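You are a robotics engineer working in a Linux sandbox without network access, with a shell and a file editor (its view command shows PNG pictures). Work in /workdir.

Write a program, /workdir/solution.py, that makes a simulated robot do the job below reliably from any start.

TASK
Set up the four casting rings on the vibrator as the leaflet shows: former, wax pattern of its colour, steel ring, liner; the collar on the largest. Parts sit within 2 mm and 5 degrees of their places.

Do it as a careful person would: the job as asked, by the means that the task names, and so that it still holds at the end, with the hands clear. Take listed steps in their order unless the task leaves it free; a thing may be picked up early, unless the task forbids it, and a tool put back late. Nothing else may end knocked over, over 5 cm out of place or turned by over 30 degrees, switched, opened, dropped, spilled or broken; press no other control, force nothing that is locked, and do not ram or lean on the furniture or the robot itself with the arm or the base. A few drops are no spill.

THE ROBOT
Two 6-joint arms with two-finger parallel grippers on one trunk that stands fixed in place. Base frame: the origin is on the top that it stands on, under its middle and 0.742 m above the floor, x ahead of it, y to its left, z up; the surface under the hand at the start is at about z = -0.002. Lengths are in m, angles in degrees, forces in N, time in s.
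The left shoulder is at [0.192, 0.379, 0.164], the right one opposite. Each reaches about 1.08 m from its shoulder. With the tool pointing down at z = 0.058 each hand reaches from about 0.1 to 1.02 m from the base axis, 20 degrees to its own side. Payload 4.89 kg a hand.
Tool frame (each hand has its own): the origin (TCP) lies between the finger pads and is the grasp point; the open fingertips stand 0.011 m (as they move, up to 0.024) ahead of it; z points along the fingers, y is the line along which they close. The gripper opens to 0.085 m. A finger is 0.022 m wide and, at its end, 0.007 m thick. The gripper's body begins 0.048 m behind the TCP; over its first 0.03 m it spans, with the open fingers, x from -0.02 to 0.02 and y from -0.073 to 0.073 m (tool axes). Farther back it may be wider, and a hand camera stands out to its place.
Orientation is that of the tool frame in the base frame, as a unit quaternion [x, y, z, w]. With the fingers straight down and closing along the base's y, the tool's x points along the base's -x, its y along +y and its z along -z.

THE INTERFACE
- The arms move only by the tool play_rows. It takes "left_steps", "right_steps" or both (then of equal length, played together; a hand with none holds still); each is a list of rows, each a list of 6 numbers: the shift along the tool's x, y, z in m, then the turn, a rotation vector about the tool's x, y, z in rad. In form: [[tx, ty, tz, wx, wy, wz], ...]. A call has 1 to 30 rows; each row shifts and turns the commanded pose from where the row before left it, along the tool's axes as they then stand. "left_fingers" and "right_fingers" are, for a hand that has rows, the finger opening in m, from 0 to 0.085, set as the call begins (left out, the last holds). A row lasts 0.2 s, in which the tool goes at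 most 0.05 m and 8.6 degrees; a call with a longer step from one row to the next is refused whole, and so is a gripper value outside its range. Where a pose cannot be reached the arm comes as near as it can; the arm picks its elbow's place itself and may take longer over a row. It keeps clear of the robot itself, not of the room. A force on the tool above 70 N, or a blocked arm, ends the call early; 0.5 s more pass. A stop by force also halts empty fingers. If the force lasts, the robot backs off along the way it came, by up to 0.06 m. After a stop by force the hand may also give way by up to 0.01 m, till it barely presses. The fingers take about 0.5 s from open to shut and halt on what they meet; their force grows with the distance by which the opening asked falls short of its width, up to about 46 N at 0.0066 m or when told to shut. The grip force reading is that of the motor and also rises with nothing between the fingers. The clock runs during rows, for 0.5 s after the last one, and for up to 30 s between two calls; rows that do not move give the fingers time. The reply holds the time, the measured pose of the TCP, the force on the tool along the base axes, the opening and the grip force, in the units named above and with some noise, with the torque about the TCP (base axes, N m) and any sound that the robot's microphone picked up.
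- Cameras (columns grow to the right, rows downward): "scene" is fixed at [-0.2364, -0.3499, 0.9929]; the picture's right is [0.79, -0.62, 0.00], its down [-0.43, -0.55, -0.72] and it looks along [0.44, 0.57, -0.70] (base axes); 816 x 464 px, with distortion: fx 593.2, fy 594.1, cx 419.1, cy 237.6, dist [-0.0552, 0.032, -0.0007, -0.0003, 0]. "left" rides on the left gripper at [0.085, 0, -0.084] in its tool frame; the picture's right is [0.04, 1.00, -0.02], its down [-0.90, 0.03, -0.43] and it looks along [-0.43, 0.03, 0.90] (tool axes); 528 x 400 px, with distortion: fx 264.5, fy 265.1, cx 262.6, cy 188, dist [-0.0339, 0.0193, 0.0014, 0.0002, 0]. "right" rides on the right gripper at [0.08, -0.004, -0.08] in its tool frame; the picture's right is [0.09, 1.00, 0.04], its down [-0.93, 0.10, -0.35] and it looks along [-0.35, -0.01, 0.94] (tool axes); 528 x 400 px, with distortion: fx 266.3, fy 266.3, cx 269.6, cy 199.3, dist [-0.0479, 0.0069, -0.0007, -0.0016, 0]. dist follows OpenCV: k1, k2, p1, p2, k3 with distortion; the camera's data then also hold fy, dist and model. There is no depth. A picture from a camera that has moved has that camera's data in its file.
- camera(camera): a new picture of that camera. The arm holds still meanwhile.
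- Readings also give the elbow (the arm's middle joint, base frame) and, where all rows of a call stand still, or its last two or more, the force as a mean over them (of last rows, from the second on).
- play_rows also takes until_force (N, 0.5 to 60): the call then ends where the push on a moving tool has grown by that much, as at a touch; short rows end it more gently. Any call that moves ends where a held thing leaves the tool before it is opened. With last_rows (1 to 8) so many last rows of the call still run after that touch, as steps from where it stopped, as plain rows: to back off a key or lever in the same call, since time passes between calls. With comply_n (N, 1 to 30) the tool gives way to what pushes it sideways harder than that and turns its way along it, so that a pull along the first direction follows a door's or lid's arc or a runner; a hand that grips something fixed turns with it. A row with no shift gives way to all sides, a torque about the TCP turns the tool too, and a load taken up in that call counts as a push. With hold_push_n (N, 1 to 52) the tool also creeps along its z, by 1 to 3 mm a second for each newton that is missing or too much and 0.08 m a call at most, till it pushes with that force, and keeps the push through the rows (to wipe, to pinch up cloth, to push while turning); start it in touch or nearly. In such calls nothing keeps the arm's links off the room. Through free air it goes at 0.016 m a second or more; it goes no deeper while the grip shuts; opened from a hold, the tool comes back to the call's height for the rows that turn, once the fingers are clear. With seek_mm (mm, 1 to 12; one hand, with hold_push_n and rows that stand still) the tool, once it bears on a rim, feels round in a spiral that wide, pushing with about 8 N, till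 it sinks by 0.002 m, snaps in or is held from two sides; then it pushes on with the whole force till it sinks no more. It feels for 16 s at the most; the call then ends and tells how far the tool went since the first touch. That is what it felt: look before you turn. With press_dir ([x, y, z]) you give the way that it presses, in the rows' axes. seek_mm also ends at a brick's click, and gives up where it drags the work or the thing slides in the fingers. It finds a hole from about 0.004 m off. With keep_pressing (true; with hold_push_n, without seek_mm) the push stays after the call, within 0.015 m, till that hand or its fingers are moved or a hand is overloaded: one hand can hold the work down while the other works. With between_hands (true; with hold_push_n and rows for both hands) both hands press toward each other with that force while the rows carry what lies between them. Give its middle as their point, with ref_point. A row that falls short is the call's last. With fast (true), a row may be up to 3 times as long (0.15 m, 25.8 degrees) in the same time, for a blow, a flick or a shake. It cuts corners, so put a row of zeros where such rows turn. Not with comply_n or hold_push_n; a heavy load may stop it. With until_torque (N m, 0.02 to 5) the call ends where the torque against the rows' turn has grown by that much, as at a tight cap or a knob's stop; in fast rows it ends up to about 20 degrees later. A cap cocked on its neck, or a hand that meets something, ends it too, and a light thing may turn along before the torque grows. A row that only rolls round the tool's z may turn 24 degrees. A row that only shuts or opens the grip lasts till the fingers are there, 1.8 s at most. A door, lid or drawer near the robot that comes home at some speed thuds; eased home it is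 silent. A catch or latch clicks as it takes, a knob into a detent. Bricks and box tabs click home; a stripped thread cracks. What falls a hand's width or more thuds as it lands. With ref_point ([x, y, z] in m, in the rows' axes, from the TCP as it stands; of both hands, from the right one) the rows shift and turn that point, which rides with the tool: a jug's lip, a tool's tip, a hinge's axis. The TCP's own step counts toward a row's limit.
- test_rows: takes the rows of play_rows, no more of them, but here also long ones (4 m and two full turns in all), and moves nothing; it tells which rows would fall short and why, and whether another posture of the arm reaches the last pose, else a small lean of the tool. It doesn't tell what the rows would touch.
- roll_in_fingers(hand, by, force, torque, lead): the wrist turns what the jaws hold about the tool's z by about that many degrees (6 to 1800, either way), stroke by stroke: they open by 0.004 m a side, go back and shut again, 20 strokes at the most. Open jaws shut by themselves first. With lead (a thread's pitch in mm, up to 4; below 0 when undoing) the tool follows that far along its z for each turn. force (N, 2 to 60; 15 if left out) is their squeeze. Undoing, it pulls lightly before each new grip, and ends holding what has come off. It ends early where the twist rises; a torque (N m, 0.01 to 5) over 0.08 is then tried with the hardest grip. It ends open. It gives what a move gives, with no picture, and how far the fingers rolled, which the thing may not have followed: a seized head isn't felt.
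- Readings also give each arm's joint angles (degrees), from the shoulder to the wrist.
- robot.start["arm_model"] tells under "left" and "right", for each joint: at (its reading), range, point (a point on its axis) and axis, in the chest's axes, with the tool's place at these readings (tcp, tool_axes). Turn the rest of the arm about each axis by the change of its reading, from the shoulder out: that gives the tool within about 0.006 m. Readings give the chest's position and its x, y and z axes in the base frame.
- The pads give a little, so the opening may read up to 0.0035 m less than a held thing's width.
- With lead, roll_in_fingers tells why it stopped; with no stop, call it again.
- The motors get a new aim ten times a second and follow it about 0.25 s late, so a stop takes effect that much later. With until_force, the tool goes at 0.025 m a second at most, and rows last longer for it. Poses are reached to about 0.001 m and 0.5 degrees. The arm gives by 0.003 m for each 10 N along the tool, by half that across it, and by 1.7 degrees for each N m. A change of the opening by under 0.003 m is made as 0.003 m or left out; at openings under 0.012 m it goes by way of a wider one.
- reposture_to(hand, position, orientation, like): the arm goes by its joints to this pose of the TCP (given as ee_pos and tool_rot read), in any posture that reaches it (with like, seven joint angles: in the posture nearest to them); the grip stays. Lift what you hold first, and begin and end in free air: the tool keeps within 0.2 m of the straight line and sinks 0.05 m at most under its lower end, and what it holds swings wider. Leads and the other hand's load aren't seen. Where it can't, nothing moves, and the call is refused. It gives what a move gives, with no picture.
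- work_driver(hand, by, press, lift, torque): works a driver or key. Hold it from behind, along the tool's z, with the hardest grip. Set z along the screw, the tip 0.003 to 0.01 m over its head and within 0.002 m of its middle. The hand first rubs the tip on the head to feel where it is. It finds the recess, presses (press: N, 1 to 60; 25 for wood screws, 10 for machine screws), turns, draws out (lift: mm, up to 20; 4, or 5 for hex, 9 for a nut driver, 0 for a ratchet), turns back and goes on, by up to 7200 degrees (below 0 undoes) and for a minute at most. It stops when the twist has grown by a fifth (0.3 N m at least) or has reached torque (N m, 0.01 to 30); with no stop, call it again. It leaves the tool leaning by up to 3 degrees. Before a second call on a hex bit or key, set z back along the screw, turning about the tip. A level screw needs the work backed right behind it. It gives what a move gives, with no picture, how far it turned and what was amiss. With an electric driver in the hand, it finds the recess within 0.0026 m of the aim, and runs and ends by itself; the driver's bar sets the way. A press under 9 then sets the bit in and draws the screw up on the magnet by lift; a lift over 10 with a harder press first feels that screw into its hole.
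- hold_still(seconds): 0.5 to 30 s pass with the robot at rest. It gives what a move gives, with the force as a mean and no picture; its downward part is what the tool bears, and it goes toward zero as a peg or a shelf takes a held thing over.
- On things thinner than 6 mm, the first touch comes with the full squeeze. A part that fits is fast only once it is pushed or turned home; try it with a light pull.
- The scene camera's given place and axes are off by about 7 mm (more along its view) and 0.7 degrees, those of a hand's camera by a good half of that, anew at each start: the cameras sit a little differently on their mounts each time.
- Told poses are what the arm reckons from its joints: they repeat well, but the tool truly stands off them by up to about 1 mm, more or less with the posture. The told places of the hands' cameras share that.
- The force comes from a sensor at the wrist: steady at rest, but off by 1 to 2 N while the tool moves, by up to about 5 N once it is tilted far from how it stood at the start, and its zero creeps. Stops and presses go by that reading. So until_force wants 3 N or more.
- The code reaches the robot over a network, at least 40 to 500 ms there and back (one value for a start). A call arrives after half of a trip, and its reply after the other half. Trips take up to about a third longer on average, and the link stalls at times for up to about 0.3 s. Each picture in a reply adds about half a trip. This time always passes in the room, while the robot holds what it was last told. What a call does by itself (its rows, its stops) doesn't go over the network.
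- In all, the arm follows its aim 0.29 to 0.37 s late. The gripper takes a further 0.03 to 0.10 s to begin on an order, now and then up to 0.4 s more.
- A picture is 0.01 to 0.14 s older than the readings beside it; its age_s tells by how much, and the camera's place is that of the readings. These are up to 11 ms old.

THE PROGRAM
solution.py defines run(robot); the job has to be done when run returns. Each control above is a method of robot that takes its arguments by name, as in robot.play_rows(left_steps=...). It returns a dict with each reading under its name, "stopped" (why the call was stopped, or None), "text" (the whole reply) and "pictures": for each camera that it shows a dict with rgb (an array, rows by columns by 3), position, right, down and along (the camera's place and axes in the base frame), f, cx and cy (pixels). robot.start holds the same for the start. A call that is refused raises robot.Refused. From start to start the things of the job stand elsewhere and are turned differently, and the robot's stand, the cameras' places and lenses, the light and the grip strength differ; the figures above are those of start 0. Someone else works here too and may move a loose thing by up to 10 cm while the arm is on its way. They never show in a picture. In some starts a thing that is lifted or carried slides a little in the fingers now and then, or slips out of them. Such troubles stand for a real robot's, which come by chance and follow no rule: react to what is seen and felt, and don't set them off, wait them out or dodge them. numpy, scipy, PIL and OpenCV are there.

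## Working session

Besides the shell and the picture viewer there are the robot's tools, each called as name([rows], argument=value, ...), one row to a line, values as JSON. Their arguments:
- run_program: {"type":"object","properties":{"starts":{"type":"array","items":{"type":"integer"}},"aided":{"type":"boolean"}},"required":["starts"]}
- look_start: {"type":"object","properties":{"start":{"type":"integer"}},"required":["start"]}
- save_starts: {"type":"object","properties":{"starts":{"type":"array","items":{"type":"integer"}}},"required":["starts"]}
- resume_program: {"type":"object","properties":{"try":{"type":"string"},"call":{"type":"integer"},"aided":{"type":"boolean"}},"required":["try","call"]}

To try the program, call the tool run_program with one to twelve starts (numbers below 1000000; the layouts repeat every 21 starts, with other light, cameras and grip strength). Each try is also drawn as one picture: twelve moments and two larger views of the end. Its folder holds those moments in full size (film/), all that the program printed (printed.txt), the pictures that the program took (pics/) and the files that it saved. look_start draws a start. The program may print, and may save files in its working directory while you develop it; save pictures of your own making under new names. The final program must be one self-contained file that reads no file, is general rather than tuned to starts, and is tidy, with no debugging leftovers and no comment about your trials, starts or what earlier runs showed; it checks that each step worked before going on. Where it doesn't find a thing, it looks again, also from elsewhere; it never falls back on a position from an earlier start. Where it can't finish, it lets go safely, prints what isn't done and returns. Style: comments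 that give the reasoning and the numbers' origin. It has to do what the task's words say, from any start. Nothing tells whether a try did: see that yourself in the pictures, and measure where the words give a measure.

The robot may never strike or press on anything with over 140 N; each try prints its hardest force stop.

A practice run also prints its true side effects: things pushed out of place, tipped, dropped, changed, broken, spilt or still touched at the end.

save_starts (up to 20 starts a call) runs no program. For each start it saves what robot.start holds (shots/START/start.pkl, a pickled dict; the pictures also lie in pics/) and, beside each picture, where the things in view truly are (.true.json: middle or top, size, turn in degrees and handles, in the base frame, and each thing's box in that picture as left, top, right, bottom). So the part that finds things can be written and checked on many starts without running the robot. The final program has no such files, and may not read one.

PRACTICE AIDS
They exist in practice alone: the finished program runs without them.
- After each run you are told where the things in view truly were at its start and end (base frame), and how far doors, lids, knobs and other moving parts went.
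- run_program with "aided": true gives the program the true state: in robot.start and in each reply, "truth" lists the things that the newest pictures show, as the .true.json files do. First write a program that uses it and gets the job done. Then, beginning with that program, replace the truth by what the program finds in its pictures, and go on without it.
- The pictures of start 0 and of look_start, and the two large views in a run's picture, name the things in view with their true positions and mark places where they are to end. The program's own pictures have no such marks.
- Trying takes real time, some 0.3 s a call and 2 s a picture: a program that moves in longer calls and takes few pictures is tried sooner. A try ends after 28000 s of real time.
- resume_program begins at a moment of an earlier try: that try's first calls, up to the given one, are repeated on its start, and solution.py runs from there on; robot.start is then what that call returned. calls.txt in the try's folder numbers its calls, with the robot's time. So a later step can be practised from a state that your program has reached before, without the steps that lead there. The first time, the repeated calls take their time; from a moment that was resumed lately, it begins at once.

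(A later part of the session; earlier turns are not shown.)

```bash
cd /workdir && cat src/c_*.py src/d_*.py
```

```text
# -------------------------------------------------------------------------------------- seeing

# Hue and half its range in degrees, and saturation, in a picture whose greys have been made grey.
# Orange and yellow are kept narrow, since the wooden rack lies between them.
HUES = {"red": (358, 16, 0.55), "orange": (22, 11, 0.58), "yellow": (47, 13, 0.6),
        "green": (138, 40, 0.36), "blue": (218, 25, 0.46)}

# seen: the share of a part's outline that is in sight; match: the share of that which fits.
Sighting = namedtuple("Sighting", "pose match seen")
# A part that is there reaches 0.55 to 1, a bare place up to 0.4.  The more surely a part is
# expected, the less has to be seen of it.
FAINT_MATCH, FAIR_MATCH, GOOD_MATCH = 0.38, 0.45, 0.52
Edges = namedtuple("Edges", "points pixels normals doubt share")


def ramp(values, low, high):
    return np.clip((values - low) / (high - low), 0, 1)


def sample(image, pixels, method=cv2.INTER_LINEAR):
    rows = pixels.reshape(len(pixels), -1, 2).astype(np.float32)
    return cv2.remap(image, rows, None, method).reshape(pixels.shape[:-1] + image.shape[2:])


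class View:
    """One picture of a hand camera, freed of lens distortion."""

    def __init__(self, picture, hand):
        self.hand = hand
        self.told = camera_pose(picture)
        self.focal = np.array([picture["f"], picture.get("fy", picture["f"])])
        self.centre = np.array([picture["cx"], picture["cy"]])
        self.size = np.array(picture["rgb"].shape[1::-1])
        lens = np.vstack([np.column_stack([np.diag(self.focal), self.centre]), Z])
        maps = cv2.initUndistortRectifyMap(lens, np.array(picture.get("dist", [0.0] * 5), float),
                                           None, lens, self.size.tolist(), cv2.CV_32FC1)
        self.rgb = cv2.remap(picture["rgb"].astype(np.float32), *maps, cv2.INTER_CUBIC,
                             borderMode=cv2.BORDER_REPLICATE).clip(0, 255)
        self.free = np.zeros(self.rgb.shape[:2], np.float32)
        self.free[4:-4, 4:-4] = 1
        for block in hand.blocks():
            if carry_points(inverse(self.pose), block)[:, 2].max() > 0.03:
                corners = self.project(np.eye(4), block).round().astype(np.int32)
                cv2.fillConvexPoly(self.free, cv2.convexHull(corners), 0)
        self.free = cv2.erode(self.free, np.ones((7, 7)))
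        self._find_grain()
        self._balance_colours()

    def _find_grain(self):
        """The edges' directions, at doubled angle and with a length of up to 1 however faint
        they are, since steel on a grey table shows little contrast: sharp, and spread out."""
        light = cv2.GaussianBlur(np.sqrt(self.rgb + 5), (0, 0), 0.7)
        right, down = cv2.Sobel(light, -1, 1, 0), cv2.Sobel(light, -1, 0, 1)
        energy = (right ** 2 + down ** 2).sum(2)
        strongest = cv2.dilate(energy, np.ones((3, 3))) + 8 * np.median(energy) + 0.05
        sharp = np.dstack([(down ** 2 - right ** 2).sum(2), -2 * (right * down).sum(2)])
        sharp /= strongest[..., None]
        self.grain = [np.dstack([field, self.free]).astype(np.float32)
                      for field in (sharp, cv2.GaussianBlur(sharp, (0, 0), 1.5))]

    def _balance_colours(self):
        """Table, plate and leaflet are near grey and fill most of a picture; use them as white."""
        pixels = self.rgb[::4, ::4].reshape(-1, 3) + 5
        cast = np.median(pixels / pixels.mean(1, keepdims=True), 0)
        self.hsv = cv2.cvtColor(cv2.GaussianBlur((self.rgb + 5) / cast, (0, 0), 0.6), cv2.COLOR_RGB2HSV)
        self.tints = {}

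    def tint(self, colour):
        """How well each pixel agrees with a colour, from 0 to 1."""
        if colour not in self.tints:
            hue, depth, value = np.moveaxis(self.hsv, -1, 0)
            if colour == "steel":               # it mirrors its surroundings, but only weakly
                tint = ramp(depth, 0.5, 0.25)
            elif colour == "white":
                tint = ramp(depth, 0.4, 0.2) * ramp(value / np.percentile(value, 99), 0.35, 0.65)
            else:
                middle, half, usual = HUES[colour]
                off = np.abs((hue - middle + 180) % 360 - 180)
                tint = ramp(off, half * 1.25, half * 0.75) * ramp(depth / usual, 0.4, 0.75)
            self.tints[colour] = tint.astype(np.float32)
        return self.tints[colour]

    @property
    def pose(self):
        return self.hand.offset @ self.told @ self.hand.mount

    def project(self, pose, points):
        seen = carry_points(inverse(self.pose) @ pose, points)
        return seen[..., :2] / np.maximum(seen[..., 2:], 0.01) * self.focal + self.centre

    def shows(self, points, margin=0):
        pixels = self.project(np.eye(4), points)
        return ((pixels > margin) & (pixels < self.size - margin)).all(-1)


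def camera_pose(picture):
    axes = np.column_stack([picture["right"], picture["down"], picture["along"]])
    return frame(picture["position"], turn_of(axes))


class Finder:
    """Finds one part in some views.

    A search may shift and turn the part in the axes of a pivot; play holds the standard
    deviations of these six motions.  Squash maps the part's own axes to its shape in a grip."""

    def __init__(self, bench, part, views, squash=np.eye(4)):
        self.bench, self.part, self.views = bench, part, views
        self.shape = bench.sized(squash)
        # Once a liner is told from the rings it only has to be grey, for the hand shades it.
        self.colour = "steel" if part.kind == "liner" and part.pose is not None else part.colour

    def _trace(self, view, poses, count):
        models = poses @ self.shape
        outline = self.part.outline(place_of(inverse(models) @ view.pose), count)
        outer = view.project(models, outline.outer)
        step = view.project(models, outline.outer + outline.step) - outer
        return outline, outer, view.project(models, outline.inner), step

    def score(self, poses, count, blurred):
        """A quick measure, for many poses at once, of edges and colour along the outline."""
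        sums = np.zeros((4, len(poses)))
        middles = carry_points(poses @ self.shape, self.part.height / 2 * Z[None])[:, 0]
        for view in self.views:
            shown = np.flatnonzero(view.shows(middles))
            for first in range(0, len(shown), 1000):
                some = shown[first:first + 1000]
                outline, outer, inner, step = self._trace(view, poses[some], count)
                span = length(step) + 1e-9
                right, down = step[..., 0] / span, step[..., 1] / span
                outside, inside = sample(view.grain[blurred], outer), sample(view.grain[blurred], inner)
                grain = np.where(outline.rim[..., None], (outside + inside) / 2, outside)
                edge = grain[..., 0] * (right ** 2 - down ** 2) + grain[..., 1] * 2 * right * down
                weight = span * outline.seen * (1 + outline.rim)
                weight *= outside[..., 2] / (weight.sum(1, keepdims=True) + 1e-9)
                tint = sample(view.tint(self.colour), (outer + inner) / 2)
                sums[:, some] += [(weight * value).sum(1) for value in (1, edge, tint, edge * tint)]
        edge, tint, both = sums[1:] / (np.maximum(sums[0], 0.6) + 0.1)
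        return 0.2 * tint + 0.5 * edge * tint + 0.5 * both

    def edges(self, view, pose, reach=1.5):
        """Where the picture has each piece of the outline, to a fraction of a pixel.

        Across a piece, the colours should be one blurred step, or two on a rim.  Their levels
        are left free; how well that fits, over shifts of up to reach pixels, gives the shift
        and its doubt."""
        outline, *traced = self._trace(view, pose[None], 48)
        points = np.where(outline.rim[0, :, None], (outline.outer + outline.inner)[0] / 2, outline.outer[0])
        outer, inner, step = (field[0] for field in traced)
        share = length(step) * outline.seen[0] * (1 + 2 * outline.rim[0])
        used = outline.seen[0] & (length(step) > 0.7) & (sample(view.free, outer) > 0.99)
        if view.hand.calibrated:
            places = carry_points(pose @ self.shape, points[used])
            used[used] = ~self.bench.hides(place_of(view.pose), places, self.part)
        if not used.any():
            return None
        outer, inner, step, rim = outer[used], inner[used], step[used], outline.rim[0, used]
        normals = unit(step[:, ::-1] * [1, -1])
        width = ((outer - inner) * normals).sum(1)
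        normals, width = normals * np.where(width < 0, -1, 1)[:, None], np.abs(width) * rim
        across = np.arange(4, -4.1 - min(width.max(), 12), -0.5)
        line = outer[:, None] + across[:, None] * normals[:, None]
        colours = np.mean([sample(view.rgb, line + k * step[:, None], cv2.INTER_CUBIC)
                           for k in (-0.3, 0, 0.3)], 0)
        window = np.clip(reach + 2 + width[:, None] / 2 - np.abs(across + width[:, None] / 2), 0, 1)
        shifts = np.linspace(-reach, reach, 15)
        past = np.broadcast_to(across - shifts[:, None], (len(outer), 15, len(across)))
        blur = 1.3                                      # sqrt(2) times the cameras' 0.9 px
        steps = np.stack([np.ones_like(past), erf(past / blur),
                          erf((past + width[:, None, None]) / blur)], -2) * window[:, None, None]
        colours = colours * window[..., None]
        sums = steps @ colours[:, None]
        levels = np.linalg.solve(steps @ np.swapaxes(steps, -1, -2) + 1e-4 * np.eye(3), sums)
        misfit = (colours ** 2).sum((1, 2))[:, None] - (levels * sums).sum((2, 3))
        least = misfit.min(1, keepdims=True)
        # Neighbouring samples and the three colours share their errors, about 6 of them each.
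        noise = 6 * (least / (3 * (window ** 2).sum(1, keepdims=True)) + 3)
        odds = np.exp((least - misfit) / (2 * noise))
        odds /= odds.sum(1, keepdims=True)
        shift = odds @ shifts
        doubt = np.sqrt(np.maximum(odds @ shifts ** 2 - shift ** 2, 0) + 0.2 ** 2)
        tint = sample(view.tint(self.colour), (outer + inner) / 2 + shift[:, None] * normals)
        doubt[(doubt > 0.55) | (odds[:, 0] + odds[:, -1] > 0.25) | (tint < 0.2)] = np.inf
        pixels = view.project(pose @ self.shape, points[used]) + shift[:, None] * normals
        return Edges(points[used], pixels, normals, doubt, share[used] / share.sum())

    def fit(self, pose, pivot, play, start=np.zeros(6)):
        """Robust least squares on the edges, held toward the given pose as firmly as play says.

        A seventh unknown lets the size give by 0.4 %, the doubt of the kit's figures, so that a
        single picture does not read too much distance out of a part's apparent size."""
        def moved(amounts):
            return nudged(pose, pivot, amounts[..., :6] * play)

        def misses(amounts):
            growth = 0.004 * amounts[:, 6, None, None]
            top = self.part.height * Z
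            return np.concatenate([
                ((view.project(moved(amounts) @ self.shape, e.points + growth * (e.points - top))
                  - e.pixels) * e.normals).sum(-1) for view, e in found], 1)

        amounts = np.append(start, 0.0)
        views = [view for view in self.views if view.shows(place_of(moved(amounts))[None], -40)[0]]
        for reach in (2.0, 1.5, 1.5):
            found = [(view, self.edges(view, moved(amounts), reach)) for view in views]
            found = [(view, e) for view, e in found if e]
            if not found:
                return Sighting(moved(amounts), 0.0, 0.0)
            doubt = np.concatenate([e.doubt for _, e in found])
            for _ in range(5):
                miss = misses(amounts + np.vstack([np.zeros(7), 1e-3 * np.eye(7)])) / doubt
                slopes, trust = (miss[1:] - miss[0]) / 1e-3, 1 / (1 + (miss[0] / 1.5) ** 2)
                amounts -= np.linalg.solve((slopes * trust) @ slopes.T + 4 * np.eye(7),
                                           (slopes * trust) @ miss[0] + 4 * amounts)
        share = np.concatenate([e.share for _, e in found])
        # A tooth is not quite round: its outline strays from the model's by about 0.3 mm.
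        slack = 1.0 if self.part.kind == "pattern" else 0.7
        hits = np.isfinite(doubt) * np.exp(-(misses(amounts[None])[0] / slack) ** 4)
        return Sighting(moved(amounts), float(hits @ share / max(share.sum(), 0.3)), share.sum())

    def near(self, pose, play, pivot=None, trials=600):
        """The best fit within about twice the play: a narrowing random search, then the fit."""
        if pivot is None:
            pivot = frame(carry_points(pose @ self.shape, self.part.height * 0.7 * Z[None])[0])
        chance, best = np.random.default_rng(0), np.zeros((1, 6))
        for stage, spread in enumerate((1.2, 0.5, 0.25, 0.12, 0.06)):
            count = trials if stage == 0 else trials // 2
            amounts = best[np.arange(count) % len(best)] + spread * chance.standard_normal((count, 6))
            amounts = np.vstack([best, amounts])
            poses = nudged(pose, pivot, amounts * play)
            scores = self.score(poses, 24, blurred=stage < 3) - 0.002 * (amounts ** 2).sum(1)
            best = amounts[np.argsort(-scores)[:10 - 2 * stage]]
        return self.fit(pose, pivot, play, best[0])

    def simplest(self, pose, plays, pivot=None):
        """The fit with the least of these plays, unless one with more is clearly better."""
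        best = None
        for play, trials in zip(plays, (150, 1000, 3000)):
            sighting = self.near(pose, play, pivot, trials)
            if best is None or sighting.match > best.match + 0.15:
                best = sighting
            if best.match > 0.8:
                break
        return best

    def among(self, poses, play, wanted):
        """The best few sightings, well apart, that start from any of a great many poses."""
        poses = poses[np.argsort(-self.score(poses, 12, blurred=True))]
        # Only the best of each small cell goes on, or one large patch of colour takes all places.
        cells = np.round(self.bench.middle(self.part, poses)[:, :2] / (6 * MM))
        poses = poses[np.sort(np.unique(cells, axis=0, return_index=True)[1])[:120]]
        pivots = frame(self.bench.middle(self.part, poses))[:, None]
        motions = np.random.default_rng(0).standard_normal((25, 6)) * play
        poses = nudged(poses[:, None], pivots, motions).reshape(-1, 4, 4)
        poses = poses[np.argsort(-self.score(poses, 24, blurred=True))]
        sightings = []
        while len(poses) and len(sightings) < wanted:
            sightings.append(self.near(poses[0], play, trials=150))
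            middles = self.bench.middle(self.part, poses)
            poses = poses[length(middles - middles[0]) > 12 * MM]
        return sorted(sightings, key=lambda sighting: -sighting.match)


def play_of(level, height, lean=0.0, yaw=0.0):
    """Play in mm and degrees: in the two level directions, in height, in lean and in yaw."""
    return np.array([level * MM, level * MM, height * MM, lean * DEG, lean * DEG, yaw * DEG])


# ----------------------------------------------------------------------------------- the robot
# Link lengths are those of robot.start["arm_model"]; thicknesses are read off the pictures and
# set so that they agree with what test_rows allows.

UPPER_ARM, FOREARM, WRIST_LINK, TOOL_LENGTH = 0.425, 0.392, 0.1, 0.2421
SHOULDER_OFFSET, ELBOW_OFFSET, WRIST_OFFSET = 0.138, 0.007, 0.134       # out of the arm's plane
DRUM_LENGTH, DRUM_RADIUS = 0.208, 0.062                                 # the shoulder's housing
MAST = (np.array([0.015, 0, 0.05]), np.array([-0.2, 0, 0.8]), 0.04)
DOWN = turned(Y, np.pi)                                                 # the fingers point down
FULLY_OPEN = 0.085


class Setback(Exception):
    """A step did not work out; the hand has to let go safely and try again."""


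class Stopped(Setback):
    """A move ended early."""


def fingertip(opening):
    """How far the tips stand ahead of the TCP.  They swing on 57.5 mm links, which gives the
    stated 11 mm when open and 24 mm when shut."""
    return np.sqrt(0.0575 ** 2 - (opening / 2 - 0.0057) ** 2) - 0.033


def finger_blocks(opening):
    """The corners of convex blocks that cover each finger's pad and its links."""
    # Sections: distance behind the tip, half width, and inner and outer face from the pad, in mm.
    pad = ((0, 11, 0, 8), (7, 11, 0, 14), (38, 11, 0, 17))
    links = ((30, 12, 6, 16), (45, 20, 2, 33), (95, 20, -10, 40))
    return [np.array([[x * half * MM, side * (opening / 2 + y * MM), fingertip(opening) - back * MM]
                      for back, half, *faces in sections for x in (-1, 1) for y in faces])
            for side in (-1, 1) for sections in (pad, links)]


def gripper_balls(opening):
    """Balls (x, y, z, radius in the tool's axes) that stand for fingers, body and camera."""
    finger = [(x, y, 0.5, 0.5) for x in (-10.5, 0, 10.5) for y in (0.5, 7.5)]
    finger += [(x, 7, back, 7) for x in (-5, 5) for back in (11, 22)]
    finger += [(x, y, back, y) for x in (-5, 5) for y, back in ((11, 34), (17, 48))]
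    balls = [(x * MM, side * (opening / 2 + y * MM), fingertip(opening) - back * MM, radius * MM)
             for side in (-1, 1) for x, y, back, radius in finger]
    balls += [(0, side * (0.042 + opening / 10), -0.068, 0.025) for side in (-1, 0, 1)]
    balls += [(0, 0, -0.105, 0.045), (-0.032, 0, -0.104, 0.032), (0.05, 0, -0.11, 0.02)]
    return np.array(balls + [(0.085, 0, -0.098, 0.021)])


class Hand:
    """One arm with its gripper and camera."""

    def __init__(self, link, name):
        self.link, self.name = link, name
        self.side = 1 if name == "right" else -1
        start = link.robot.start
        self.shoulder = np.add(start["chest position"], start["arm_model"][name]["point"][0])
        self.offset = np.eye(4)         # from where this arm reckons things to where the left does
        self.mount = np.eye(4)          # from the camera's told pose to its true one
        self.calibrated = False
        self.aim = self.pose            # the commanded pose, from which rows go on
        self.asked = FULLY_OPEN
        self.camera = inverse(self.pose) @ camera_pose(start["pictures"][name])
        self.held = self.grip = None    # the part in the fingers, and its pose in the tool's axes

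    def reading(self, key):
        return self.link.readings[f"{self.name}_{key}"]

    @property
    def pose(self):
        turn = Rotation.from_quat(self.reading("tool_rot")).as_rotvec()
        return self.offset @ frame(self.reading("ee_pos"), turn)

    @property
    def opening(self):
        return self.reading("grip_width")

    def posture(self, poses):
        """Inverse kinematics with the elbow up.  Returns the joints' leeway (0 at the end of a
        range, 1 at a safe distance from it), the angle of the last joint, and the links as rods
        (start, end, radius) from the foot to the wrist."""
        tool = poses[..., :3, 2]
        wrist = place_of(poses) - TOOL_LENGTH * tool
        out = wrist - self.shoulder
        swing = np.arcsin(np.minimum(WRIST_OFFSET / length(out[..., :2]), 1))
        ahead = radial(np.arctan2(out[..., 1], out[..., 0]) - self.side * swing)
        inward = self.side * np.cross(Z, ahead)
        link = unit(self.side * np.cross(tool, inward))
        knee = wrist - WRIST_LINK * link
        far, high = ((knee - self.shoulder) * ahead).sum(-1), (knee - self.shoulder)[..., 2]
        cosine = (far ** 2 + high ** 2 - UPPER_ARM ** 2 - FOREARM ** 2) / (2 * UPPER_ARM * FOREARM)
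        bend = np.arccos(np.clip(cosine, -1, 1))
        lift = np.arctan2(far, high) - np.arctan2(FOREARM * np.sin(bend), UPPER_ARM + FOREARM * cosine)
        upper = UPPER_ARM * (np.sin(lift)[..., None] * ahead + along(Z, np.cos(lift)))
        roll = np.arctan2((link * poses[..., :3, 1]).sum(-1), -(link * poses[..., :3, 0]).sum(-1))
        shoulder = self.shoulder + 0 * inward
        root, elbow = shoulder + SHOULDER_OFFSET * inward, shoulder + ELBOW_OFFSET * inward + upper
        cuff = knee - (WRIST_OFFSET - ELBOW_OFFSET) * inward
        rods = [(shoulder - 0.12 * Z, shoulder - 0.115 * Z, 0.075), (shoulder - 0.1 * Z, shoulder + 0.02 * Z, 0.054),
                (shoulder, root + 0.02 * inward, 0.054), (root, root + upper, 0.064),
                (root + upper, elbow, 0.055), (elbow, cuff, 0.04),
                (cuff - 0.02 * inward, knee, 0.04), (knee - 0.02 * link, wrist, 0.04),
                (wrist - 0.02 * tool, wrist + 0.09 * tool, 0.04)]
        # The elbow's range is 2 to 164 degrees and the roll's 175 either way.  The arm also
        # follows badly when stretched, over its own foot, or with the tool along the elbow's axis.
        leeway = np.min([(bend / DEG - 2) / 18, (164 - bend / DEG) / 3, (175 - np.abs(roll) / DEG) / 9,
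                         (72 - swing / DEG) / 9, (0.96 - np.abs((tool * inward).sum(-1))) / 0.06], 0)
        return leeway, roll, rods

    def blocks(self):
        """The corners of convex blocks round what the camera may see of its own arm."""
        blocks = [carry_points(self.pose, block) for block in finger_blocks(self.opening)]
        ball = unit(np.array(list(itertools.product((-1, 0, 1), repeat=3))))
        for start, end, radius in self.posture(self.pose)[2][2:4]:
            middles = np.linspace(start, end, 6)[:, None]
            blocks += [(middles[k:k + 2] + 1.15 * radius * ball).reshape(-1, 3) for k in range(5)]
        return blocks

    def play(self, poses, opening=None, **options):
        """Go through the poses, one row each.  Returns why that stopped early, or None."""
        rows = self._rows(poses)
        way = length(rows[:, :3]).sum()
        if opening is not None:
            options[f"{self.name}_fingers"] = self.asked = float(np.clip(opening, 0, FULLY_OPEN))
        for first in range(0, len(rows), 30):
            options[f"{self.name}_steps"] = rows[first:first + 30].tolist()
            self.link.readings = self.link.call("play_rows", **options)
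            self.aim, stopped = poses[:first + 30][-1], self.link.readings["stopped"]
            miss = inverse(self.aim) @ self.pose
            # Poses are reached to 1 mm and 0.5 degrees, and that angle puts a way off by 1 % of
            # its length.  A miss far beyond both means that the arm fell short.
            if stopped or length(place_of(miss)) > 5 * MM + 0.01 * way or length(turn_of(miss)) > 2.5 * DEG:
                self.aim = self.pose
                return stopped or "the arm fell short"
        if way > 0.01:
            # Half of a miss is taken for an error of the aim; the rest is the joints sticking.
            self.aim = self.aim @ frame(place_of(miss) / 2, turn_of(miss) / 2)
        return None

    def _rows(self, poses):
        steps = inverse(np.concatenate([self.aim[None], poses[:-1]])) @ poses
        return np.hstack([place_of(steps), turn_of(steps)])

    def allows(self, poses, last=1):
        """Whether the robot's own check passes a way.  That takes 30 rows, so all but the last
        few poses are thinned out."""
        kept = np.append(np.linspace(0, len(poses) - 1, 31 - last).round(), len(poses) - 1 - np.arange(last))
        rows = self._rows(poses[np.unique(kept).astype(int)])
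        reply = self.link.call("test_rows", **{f"{self.name}_steps": rows.tolist()})
        return "fall short" not in reply["text"]

    def slide(self, goal, step, **options):
        """Go straight to a pose nearby, so far in a row."""
        return self.play(straight(self.aim, goal, step), **options)

    def fingers(self, opening):
        self.play(np.array([self.aim] * 3), opening)

    def look(self):
        """A picture is up to 0.14 s older than its pose, so rest for a row first."""
        self.play(self.aim[None])
        if self.held:
            self.held.pose = self.pose @ self.grip
        return View(self.link.call("camera", camera=self.name)["pictures"][self.name], self)


class Link:
    """The robot and its latest readings, which both hands share."""

    def __init__(self, robot):
        self.robot, self.readings = robot, robot.start

    def call(self, control, **arguments):
        try:
            return getattr(self.robot, control)(**arguments)
        except self.robot.Refused as refusal:
            raise Setback(f"{control} was refused: {refusal}") from refusal


def straight(start, goal, step):
    shift, turn = place_of(goal) - place_of(start), turn_of(inverse(start) @ goal)
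    rows = int(max(length(shift) / step, length(turn) / (6 * DEG))) + 1
    shares = np.arange(1, rows + 1) / rows
    return frame(along(shift, shares)) @ start @ turned(turn, shares)


def swing(hand, start, goal, laps, timing, step):
    """The way from start to goal round the arm's own foot, with so many extra turns of yaw.  With
    a timing of -1 the tool turns before it goes, with 1 after, and with 0 as it goes.
    Yaw and lean change separately, so that a part that is upright at both ends stays upright."""
    ends = np.array([place_of(start), place_of(goal)]) - hand.shoulder
    bearings, radii = np.arctan2(ends[:, 1], ends[:, 0]), length(ends[:, :2])
    first, last = frame(turn=turn_of(start)), frame(turn=turn_of(goal))
    yaw = yaw_of(last @ first.T) + 2 * np.pi * laps
    lean = turn_of(first.T @ turned(Z, -yaw) @ last)
    way = length(np.array([np.ptp(bearings) * radii.max(), np.ptp(radii), np.ptp(ends[:, 2])]))
    going, turning = int(way / step) + 1, int((abs(yaw) + length(lean)) / (8 * DEG)) + 1
    rows = np.arange(going + turning if timing else max(going, turning)) + 1
    gone = done = rows / len(rows)
    if timing:
        gone = np.clip((rows - turning * (timing < 0)) / going, 0, 1)
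        done = np.clip((rows - going * (timing > 0)) / turning, 0, 1)
    bearing, radius, height = (np.interp(gone, [0, 1], ends) for ends in (bearings, radii, ends[:, 2]))
    places = hand.shoulder + radius[:, None] * radial(bearing) + along(Z, height)
    return frame(places, along(Z, yaw * done)) @ first @ turned(lean, done)
```

```bash
cd /workdir && cat src/e_*.py src/f_*.py
```

```text
class Arms:
    """Both hands, and their ways through free air."""

    def __init__(self, robot, bench):
        link = Link(robot)
        self.bench, self.hands = bench, [Hand(link, "left"), Hand(link, "right")]

    def other(self, hand):
        return self.hands[1 - self.hands.index(hand)]

    def rest_pose(self, hand):
        """Where a hand waits.  The left arm swings back, which turns its drum away from the parts
        by its foot; but if the drum would sweep the vibrator on the way, it waits high in front."""
        if hand.name == "right":
            offset, yaw = [0.35, 0.1, 0.2], 0
        elif self.drum_gap(hand, radial(np.arange(-90, 90, 3) * DEG), self.bench.is_due).min() > 6 * MM:
            offset, yaw = [-0.38, 0.27, 0.2], 160
        else:
            offset, yaw = [0.33, 0.13, 0.42], 40
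        return frame(hand.shoulder + offset, yaw * DEG * Z) @ DOWN

    def drum_gap(self, hand, directions, counts):
        """How far the drum, pointing in each direction, is from those parts on the vibrator that count."""
        bench, gap = self.bench, np.ones(directions.shape[:-1])
        for part in filter(counts, bench.parts):
            top = place_of(bench.home(part)) + part.height * bench.scale * Z - hand.shoulder
            radius = part.radius * bench.scale
            if length(top[:2]) - radius < DRUM_LENGTH + DRUM_RADIUS:
                aside = np.maximum(np.abs(directions @ np.cross(Z, top)) - radius, 0)
                excess = [np.abs(directions @ top - DRUM_LENGTH / 2) - DRUM_LENGTH / 2 - radius,
                          np.hypot(aside, top[2]) - DRUM_RADIUS]
                gap = np.minimum(gap, box_distance(np.stack(excess, -1)))
        return gap

    def balls(self, opening, part=None, grip=None):
        """The gripper's balls, with points round both ends of the part that it holds."""
        balls = gripper_balls(opening)
        if part is None:
            return balls
        disc = np.vstack([part.radius * radial(np.arange(10) * np.pi / 5), np.zeros(3)])
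        points = carry_points(self.bench.sized(grip), np.vstack([disc, disc + part.height * Z]))
        return np.vstack([balls, np.pad(points, ((0, 0), (0, 1)))])

    def gap(self, poses, balls, without=()):
        """How far the balls stay from the things on the bench, at each pose of the tool."""
        return (self.bench.distance(carry_points(poses, balls[:, :3]), without) - balls[:, 3]).min(-1)

    def freedom(self, hand, poses, other_pose=None):
        """The room that is left before the arm meets the robot or the bench.  The robot's own
        check keeps 22 mm between its links; this agrees with it to about 10 mm, so goals may go
        down to -8 mm, ways out of them to -20 mm, and test_rows has the last word.  The leeway
        of the joints and of the drum is put on the same scale."""
        leeway, _, rods = hand.posture(poses)
        drum = self.drum_gap(hand, unit(rods[2][1] - rods[2][0]), lambda part: part.placed)
        leeway = np.minimum(leeway, drum / (4 * MM))
        other = self.other(hand)
        other_pose = self.rest_pose(other) if other_pose is None else other_pose
        other_gripper = (place_of(other_pose), place_of(other_pose @ frame(-0.1 * Z)), 0.1)
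        body = rods[:4] + other.posture(other_pose)[2] + [other_gripper, MAST]
        wrist = np.stack([a + (b - a) * share for a, b, _ in rods[6:] for share in np.linspace(0, 1, 4)], -2)
        balls = gripper_balls(0.06)
        balls = balls[balls[:, 3] > 5 * MM]
        points = np.concatenate([wrist, carry_points(poses, balls[:, :3])], -2)
        radii = np.concatenate([np.full(wrist.shape[-2], 0.04), balls[:, 3]])
        gaps = [(rod_distance(points, a, b) - radii - radius).min(-1) for a, b, radius in body]
        gaps.append(rod_distance(rods[4][0][..., None, :], *MAST[:2])[..., 0] - MAST[2] - rods[4][2])
        room = np.minimum(np.min(gaps, 0) - 0.022, self.bench.distance(wrist).min(-1) - 0.075)
        return np.minimum(room, np.interp(leeway, (0, 1, 1.5), (-0.02, -0.008, 0.1), left=-1))

    def ways(self, hand, start, goal, balls, without=(), step=0.04, other_pose=None):
        """Ways up, across and down that pass 12 mm clear, the lowest first.  All of them pass
        over the height of the tallest loose part, since that may have been moved."""
        lowest = [(carry_points(end, balls[:, :3])[:, 2] - balls[:, 3]).min() for end in (start, goal)]
        at_start, at_goal = self.freedom(hand, np.array([start, goal]), other_pose)
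        if at_goal < -0.02:
            return
        needed = min(np.clip(min(at_start, at_goal) - 6 * MM, -0.02, 6 * MM), at_start - MM)
        first = max(self.bench.table + 0.07 * self.bench.scale, min(lowest))
        for level in np.arange(first, max(first, 0.36) + 0.01, 0.012):
            up, over = (raised(end, max(level - low, 0)) for end, low in zip((start, goal), lowest))
            if self.freedom(hand, np.array([up, over]), other_pose).min() < needed:
                continue
            for timing, laps in itertools.product((0, -1, 1), (0, -1, 1)):
                across = np.concatenate([up[None], swing(hand, up, over, laps, timing, 0.015)])
                if (np.abs(np.diff(hand.posture(across)[1])).max() < np.pi      # no way past the roll's end
                        and self.gap(across[1:], balls, without).min() > 12 * MM
                        and self.freedom(hand, across, other_pose).min() > needed):
                    # The arm follows late and would cut the corners, so it rests a row in each.
                    yield np.concatenate([straight(start, up, step), up[None],
                                          swing(hand, up, over, laps, timing, step), over[None],
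                                          straight(over, goal, step)])

    def way_to(self, hand, goal, opening=0.0):
        """A way that the robot's own check passes: direct, or else out to where there is most
        room, half the arm's reach from its foot, and in again.  None if there is none."""
        def legs(start, end):
            return self.ways(hand, start, end, balls, [hand.held], 0.02 if hand.held else 0.04,
                             self.other(hand).pose)

        balls = self.balls(max(opening, hand.opening), hand.held, hand.grip)
        for way in itertools.islice(legs(hand.aim, goal), 8):
            if hand.allows(way):
                return way
        stops = [frame(hand.shoulder + 0.42 * unit((place_of(end) - hand.shoulder) * (X + Y)) + 0.12 * Z,
                       turn_of(end)) for end in (hand.aim, goal)]
        detour = []
        for start, end in zip([hand.aim] + stops, stops + [goal]):
            detour.append(next(legs(start, end), None))
            if detour[-1] is None:
                return None
        return np.concatenate(detour) if hand.allows(np.concatenate(detour)) else None

    def travel(self, hand, goal, opening=None):
        """Take a hand to a pose in free air.  Returns False, without moving it, if it has no way."""
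        way = self.way_to(hand, goal, opening or 0.0)
        if way is None:
            return False
        stopped = hand.play(way, opening)
        if stopped:
            raise Stopped(stopped)
        return True

    def resting(self, hand):
        return length(place_of(hand.pose) - place_of(self.rest_pose(hand))) < 0.02

    def by_readiness(self):
        """The hands that can measure, the one that is out first."""
        return sorted((hand for hand in self.hands if hand.calibrated), key=self.resting)

    def rest(self, hand):
        if not self.resting(hand) and not self.travel(hand, self.rest_pose(hand)):
            raise Setback(f"the {hand.name} hand has no way to its rest")

    def look_at(self, hand, point, distance, slant=0.0, yaw=None):
        """A view of a point, as nearly as the arm can from that distance and with the line of
        sight slanted that much from upright; None if it cannot get there at all."""
        # A little above the middle of the picture, where the fingers are not in the way.
        sight = hand.camera[:3, :3] @ unit(Z - 0.12 * Y)
        yaws, tilts, farther = (values.ravel() for values in np.meshgrid(
            np.arange(0, 360, 20) * DEG, np.arange(-36, 37, 12) * DEG, [1, 1.2, 1.5]))
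        turns = turned(Z, yaws) @ DOWN @ turned(Y, np.arctan2(-sight[0], sight[2]) - slant + tilts)
        poses = frame(point) @ turns @ frame(-place_of(hand.camera) - along(sight, distance * farther))
        off_yaw = (np.abs(wrapped(yaws - yaw_of(hand.pose @ DOWN))) / 2 if yaw is None
                   else np.abs(wrapped(yaws - yaw)) * 2)
        cost = off_yaw + np.abs(tilts) * 5 + farther * 4
        usable = (self.freedom(hand, poses) > 18 * MM) & (self.gap(poses, self.balls(FULLY_OPEN)) > 25 * MM)
        for pose in poses[usable][np.argsort(cost[usable])[:6]]:
            self.rest(self.other(hand))
            if self.travel(hand, pose, None if hand.held else FULLY_OPEN):
                return hand.look()
        return None


# ---------------------------------------------------------------------------------- the survey

def seen_home(bench, part, views, needed):
    """Look whether a part sits in its place, and note the answer."""
    home, yaw = bench.home(part), part.twist(2 * DEG) / DEG
    sighting = Finder(bench, part, views).simplest(home, [play_of(0.6, 0.6, 0.7, yaw), play_of(1.5, 3, 3, 3 * yaw)])
    part.placed = sighting.match > needed and bench.is_home(part, sighting.pose)
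    part.lost = not part.placed
    if part.placed:
        part.pose = frame((bench.middle(part, sighting.pose) - place_of(home)) * (X + Y)) @ home
    return part.placed


class Surveyor:
    """Calibrates the cameras and finds the things on the bench."""

    def __init__(self, arms):
        self.arms, self.bench = arms, arms.bench

    def find_vibrator(self):
        """Look down on the table before each arm in turn, till the seats are seen."""
        for ahead, inward in ((0.3, 0.1), (0.3, 0.3), (0.3, -0.1), (0.5, 0.2), (0.5, 0.0)):
            for hand in self.arms.hands:
                point = hand.shoulder * (X + Y) + [ahead, hand.side * inward, 0]
                view = self.arms.look_at(hand, point, 0.45, 10 * DEG)
                if view and self._find_seats(view, point):
                    return
        raise Setback("the vibrator was not found")

    def _find_seats(self, view, point):
        bench, best = self.bench, (0.0,)
        for bench.scale in np.arange(0.86, 1.15, 0.07):
            poses = frame(grid(point + VIBRATOR[2] * bench.scale * Z, 0.26, 4 * MM))
            found = [Finder(bench, seat, [view]).among(poses, play_of(2, 8), 2)[0] for seat in bench.seats]
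            best = max(best, (sum(s.match for s in found), bench.scale, found), key=lambda entry: entry[0])
        if best[0] < 4 * 0.5:
            return False
        _, bench.scale, found = best
        for seat, sighting in zip(bench.seats, found):
            seat.pose = sighting.pose
        if self._fit_vibrator() < 8 * MM:
            bench.fence_off_leaflet(0.12)
            return True
        bench.boxes.clear()
        for seat in bench.seats:
            seat.pose = None
        return False

    def _fit_vibrator(self):
        """Set the vibrator's pose from its seats.  Returns the worst seat's distance from its place."""
        bench = self.bench
        places = np.array([place_of(seat.pose) for seat in bench.seats]) * (X + Y)
        offsets = places - places.mean(0)
        yaw = np.arctan2(np.cross(SEAT_PLACES, offsets)[:, 2].sum(), (SEAT_PLACES * offsets).sum())
        bench.vibrator = frame(places.mean(0) + bench.table * Z, yaw * Z)
        bench.stand_box("vibrator", places.mean(0), VIBRATOR)
        return length((carry_points(bench.sized(bench.vibrator), SEAT_PLACES) - places)[:, :2]).max()

    def calibrate(self, hand):
        """Look at the seats from all round.  Different yaws show how the camera sits across the
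        tool, different slants how it sits along it, and looking past them how it is turned."""
        middle = place_of(self.bench.vibrator) + VIBRATOR[2] * Z
        out = middle - hand.shoulder
        bearing, views = np.arctan2(out[1], out[0]), []
        for farther in (0.0, 0.05):
            for yaw, slant, distance, aside in ((-120, 20, 0.16, 0), (-80, -15, 0.23, 0.07),
                                                (-60, 40, 0.2, 0), (0, 5, 0.22, -0.08), (60, 35, 0.23, 0.06),
                                                (100, -10, 0.18, 0), (140, 20, 0.16, 0)):
                yaw = bearing + yaw * DEG
                point = middle + aside * radial(yaw + np.pi / 2)
                views.append(self.arms.look_at(hand, point, distance + farther, slant * DEG, yaw))
            if self._adjust(hand, [view for view in views if view]):
                hand.calibrated = True
                return

    def _adjust(self, hand, views):
        """Bundle adjustment.  The first hand also fixes the kit's scale, the table's height and
        the seats; the second one only how far its own reckoning is off from that."""
        bench, first = self.bench, not self.arms.other(hand).calibrated
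        scale, places = bench.scale, np.array([place_of(seat.pose)[:2] for seat in bench.seats])

        def misses(unknowns):                           # all in mm, mrad or thousandths
            hand.mount = frame(unknowns[:3] * MM, unknowns[3:6] * MM)
            if first:
                bench.scale, bench.table = scale + unknowns[6] * MM, unknowns[7] * MM
                for seat, place in zip(bench.seats, places + unknowns[8:].reshape(4, 2) * MM):
                    seat.pose = frame([*place, bench.table + VIBRATOR[2] * bench.scale])
            else:
                hand.offset = frame(unknowns[6:] * MM)
            return np.concatenate([unknowns / 20] + [
                ((view.project(bench.sized(seat.pose), e.points) - e.pixels) * e.normals).sum(1) / e.doubt
                for view, seat, e in found])

        unknowns = np.zeros(16 if first else 9)
        for play, trials in ((play_of(7, 9), 2000), (play_of(1, 1), 100), (play_of(0.3, 0.3), 20)):
            found = []
            for view, seat in itertools.product(views, bench.seats):
                finder = Finder(bench, seat, [view])
                sighting = finder.near(seat.pose, play, trials=trials)
                if sighting.match > 0.5:
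                    found.append((view, seat, finder.edges(view, sighting.pose)))
            if len(found) < 12:
                return False
            unknowns = least_squares(misses, unknowns, loss="soft_l1").x
            misses(unknowns)
        self._fit_vibrator()
        return True

    def views_of(self, aims):
        """A view for each aim (the arguments of look_at), by the hand that is out if it can."""
        views = [None] * len(aims)
        for hand in self.arms.by_readiness():
            views = [view or self.arms.look_at(hand, *aim) for view, aim in zip(views, aims)]
        return [view for view in views if view]

    def find_parts(self):
        """Look round the vibrator, then farther out and with the other hand, till all are found."""
        bench = self.bench
        for (reach, count), hand in itertools.product(((0.16, 7), (0.27, 9)), self.arms.hands):
            missing = [part for part in bench.parts if part.lost]
            if missing and hand.calibrated:
                points = carry_points(bench.vibrator, reach * radial(np.arange(count) * 2 * np.pi / count))
                views = [self.arms.look_at(hand, point, 0.29) for point in points]
                self._find_standing(missing, [view for view in views if view], reach + 0.18)
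        # The leaflet stands just behind the farthest part.
        farthest = max((place_of(inverse(bench.vibrator) @ part.pose)[0] + part.radius
                        for part in bench.parts if not part.lost), default=0.1)
        bench.fence_off_leaflet(min(farthest + 0.015, 0.21))

    def _find_standing(self, parts, views, reach):
        """Find parts that stand upright on the table or in the rack.  Tubes of neighbouring sizes
        look much alike, so the best matches choose first and no two share a place.  The yellow
        pattern looks like a gold crown, so it comes last and has to be in the others' rack."""
        bench, racked = self.bench, [part for part in self.bench.parts if part.kind == "pattern"]
        for in_rack in (False, True):
            spots = grid(place_of(bench.vibrator), reach, 3 * MM) + in_rack * RACK_FOOT * bench.scale * Z
            spots = spots[bench.distance(spots + 12 * MM * Z, as_seen=True) > 0]
            poses = frame(spots, yaw_of(bench.vibrator) * Z)
            offers = [(sighting, part) for part in parts if (part in racked) == in_rack
                      for sighting in Finder(bench, part, views).among(poses, play_of(1.5, 0, 0, 20 * in_rack), 4)]
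            for sighting, part in sorted(offers, key=lambda offer: (in_rack * offer[1].size, -offer[0].match)):
                place = place_of(sighting.pose)
                stray = in_rack and any(length(place - place_of(other.pose)) > 3.5 * RACK_PIECE[0]
                                        for other in racked if not other.lost)
                if part.lost and sighting.match > GOOD_MATCH and not stray and bench.has_room(part, sighting.pose):
                    part.pose = part.first_pose = bench.upright(part, place, yaw_of(sighting.pose))
                    part.lost = False
                    if in_rack:
                        bench.stand_box(part.name, place, RACK_PIECE)

    def survey(self):
        """Does whatever of the survey is not done yet."""
        if not self.bench.boxes:
            self.find_vibrator()
        for hand in sorted(self.arms.hands, key=self.arms.resting):
            if not hand.calibrated:
                self.calibrate(hand)
        if not self.arms.by_readiness():
            raise Setback("the cameras could not be calibrated")
        self.find_parts()

    def review(self):
        """Look whether the vibrator and the uppermost part of each set are still in place."""
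        bench = self.bench
        middle = place_of(bench.vibrator) + 0.09 * Z
        views = self.views_of([(middle, 0.19, 22 * DEG, yaw * DEG) for yaw in (-100, 20, 140)])
        if not views:
            return
        found = [Finder(bench, seat, views).among(frame(grid(place_of(seat.pose), 0.12, 3 * MM)),
                                                  play_of(1.5, 0), 2)[0] for seat in bench.seats]
        shifts = [place_of(sighting.pose) - place_of(seat.pose) for seat, sighting in zip(bench.seats, found)]
        if min(sighting.match for sighting in found) > GOOD_MATCH and length(np.array(shifts)).max() > 1.5 * MM:
            for part in bench.seats + [part for part in bench.parts if part.placed]:
                part.pose = frame(shifts[part.size]) @ part.pose
            self._fit_vibrator()
        for size in range(4):
            for part in reversed([part for part in bench.parts if part.placed and part.size == size]):
                if seen_home(bench, part, views, FAINT_MATCH):
                    break


class Search:
    """The search for one part that was moved, has fallen or was missed."""

    PLAY = play_of(2, 3, 10, 10)                        # half the steps between the poses tried

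    def __init__(self, surveyor, part):
        self.surveyor, self.arms, self.bench, self.part = surveyor, surveyor.arms, surveyor.bench, part

    def run(self):
        """Look round where it was last, then ever wider.  Returns whether it was found."""
        bench, part = self.bench, self.part
        home, middle = bench.home(part), place_of(bench.vibrator)
        last = middle if part.pose is None else place_of(part.pose) * (X + Y) + bench.table * Z
        known = [pose for pose in (home, part.pose, part.first_pose) if pose is not None]
        examined = []
        for centre, reach, count in ((last, 0.05, 3), (last, 0.18, 6), (middle, 0.2, 7), (middle, 0.38, 11)):
            points = centre + reach * radial(np.arange(count) * 2 * np.pi / count) + 0.03 * Z
            finder = Finder(bench, part, self.surveyor.views_of([(point, 0.27) for point in points]))
            leads = finder.among(self._resting_poses(finder, grid(centre, reach + 0.15, 3.5 * MM)), self.PLAY, 6)
            leads += [finder.near(pose, play_of(1.5, 1.5, 2, 5)) for pose in known]
            best, best_views = Sighting(None, 0.0, 0.0), []
            for lead in sorted(leads, key=lambda sighting: -sighting.match)[:4]:
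                place = bench.middle(part, lead.pose)
                if lead.match > max(0.3, best.match - 0.2) and all(length(place - old) > 0.012 for old in examined):
                    examined.append(place)
                    views = self._look_closely(place)
                    sighting = self._measure(lead.pose, views)
                    if sighting.match > best.match:
                        best, best_views = sighting, views
            if best.match > GOOD_MATCH:
                near_home = length(place_of(best.pose) - place_of(home)) < 8 * MM
                if not (near_home and seen_home(bench, part, best_views, best.match - 0.12)):
                    part.pose, part.lost = best.pose, False
                return True
        # It is nowhere else, so a fainter sign of it in its place will do.
        return seen_home(bench, part, self._look_closely(bench.middle(part, home)), FAIR_MATCH)

    def _resting_poses(self, finder, spots):
        """All the ways it could lie at those of the spots that show its colour."""
        bench, part, turns = self.bench, self.part, self.part.attitudes()
        girth = HUB[0, 0] if part.kind == "pattern" else part.radius
        heights = (np.abs(turns[:, 2, 2]) * part.height / 2 + np.sin(lean_of(turns)) * girth) * bench.scale
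        spots = bench.floor(part, spots)
        if part.kind in ("former", "pattern"):          # the others show the table through their middle
            points, tint, count = spots + heights.min() * Z, 0, 0
            for view in finder.views:
                pixels = view.project(np.eye(4), points)
                tint, count = tint + sample(view.tint(part.colour), pixels), count + sample(view.free, pixels)
            spots = spots[np.argsort(-tint / (count + np.ones(len(spots))))[:1200]]
        poses = bench.about_middle(part, spots[:, None] + along(Z, heights), turns).reshape(-1, 4, 4)
        return poses[bench.has_room(part, poses)]

    def _look_closely(self, point):
        """Views from three sides; with the other hand too, if the first cannot get round it."""
        views = []
        for hand in self.arms.by_readiness():
            views += filter(None, [self.arms.look_at(hand, point, 0.16, 27 * DEG, yaw * DEG)
                                   for yaw in (-100, 20, 140)])
            sights = [unit(place_of(view.pose) - point) for view in views]
            if any(one @ other < np.cos(25 * DEG) for one in sights for other in sights):
                break
        return views

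    def _measure(self, lead, views):
        """The best fit near a lead, from its most promising attitudes."""
        bench, part, turns = self.bench, self.part, self.part.attitudes()
        finder = Finder(bench, part, views)
        middles = np.concatenate([grid(bench.middle(part, lead) + height * MM * Z, 7 * MM, 2.3 * MM)
                                  for height in (-8, -4, 0, 4, 8)])
        poses = bench.about_middle(part, middles[:, None], turns)
        scores = finder.score(poses.reshape(-1, 4, 4), 18, blurred=True).reshape(poses.shape[:2])
        starts = [poses[scores[:, turn].argmax(), turn] for turn in np.argsort(-scores.max(0))[:6]]
        best = max((finder.near(pose, self.PLAY) for pose in [lead] + starts), key=lambda s: s.match)
        best = max(best, finder.near(best.pose, self.PLAY / 3), key=lambda s: s.match)
        if part.kind not in ("former", "pattern") and lean_of(best.pose) > np.pi / 2:
            best = best._replace(pose=bench.end_for_end(part, best.pose))
        # If it stands on a known level, that gives its height and lean better than the pictures.
        levels = [bench.table + height * bench.scale for height in (0, RACK_FOOT, VIBRATOR[2])]
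        level = min(levels + [bench.home(part)[2, 3]], key=lambda height: abs(height - best.pose[2, 3]))
        if lean_of(best.pose) < 7 * DEG and abs(level - best.pose[2, 3]) < 4 * MM:
            upright = bench.upright(part, [*bench.middle(part, best.pose)[:2], level], yaw_of(best.pose))
            standing = finder.near(upright, play_of(1, 0, 0, part.twist(3 * DEG) / DEG))
            if standing.match > best.match - 0.1:
                best = best._replace(pose=standing.pose)
        return best if bench.has_room(part, best.pose) else best._replace(match=0.0)
```

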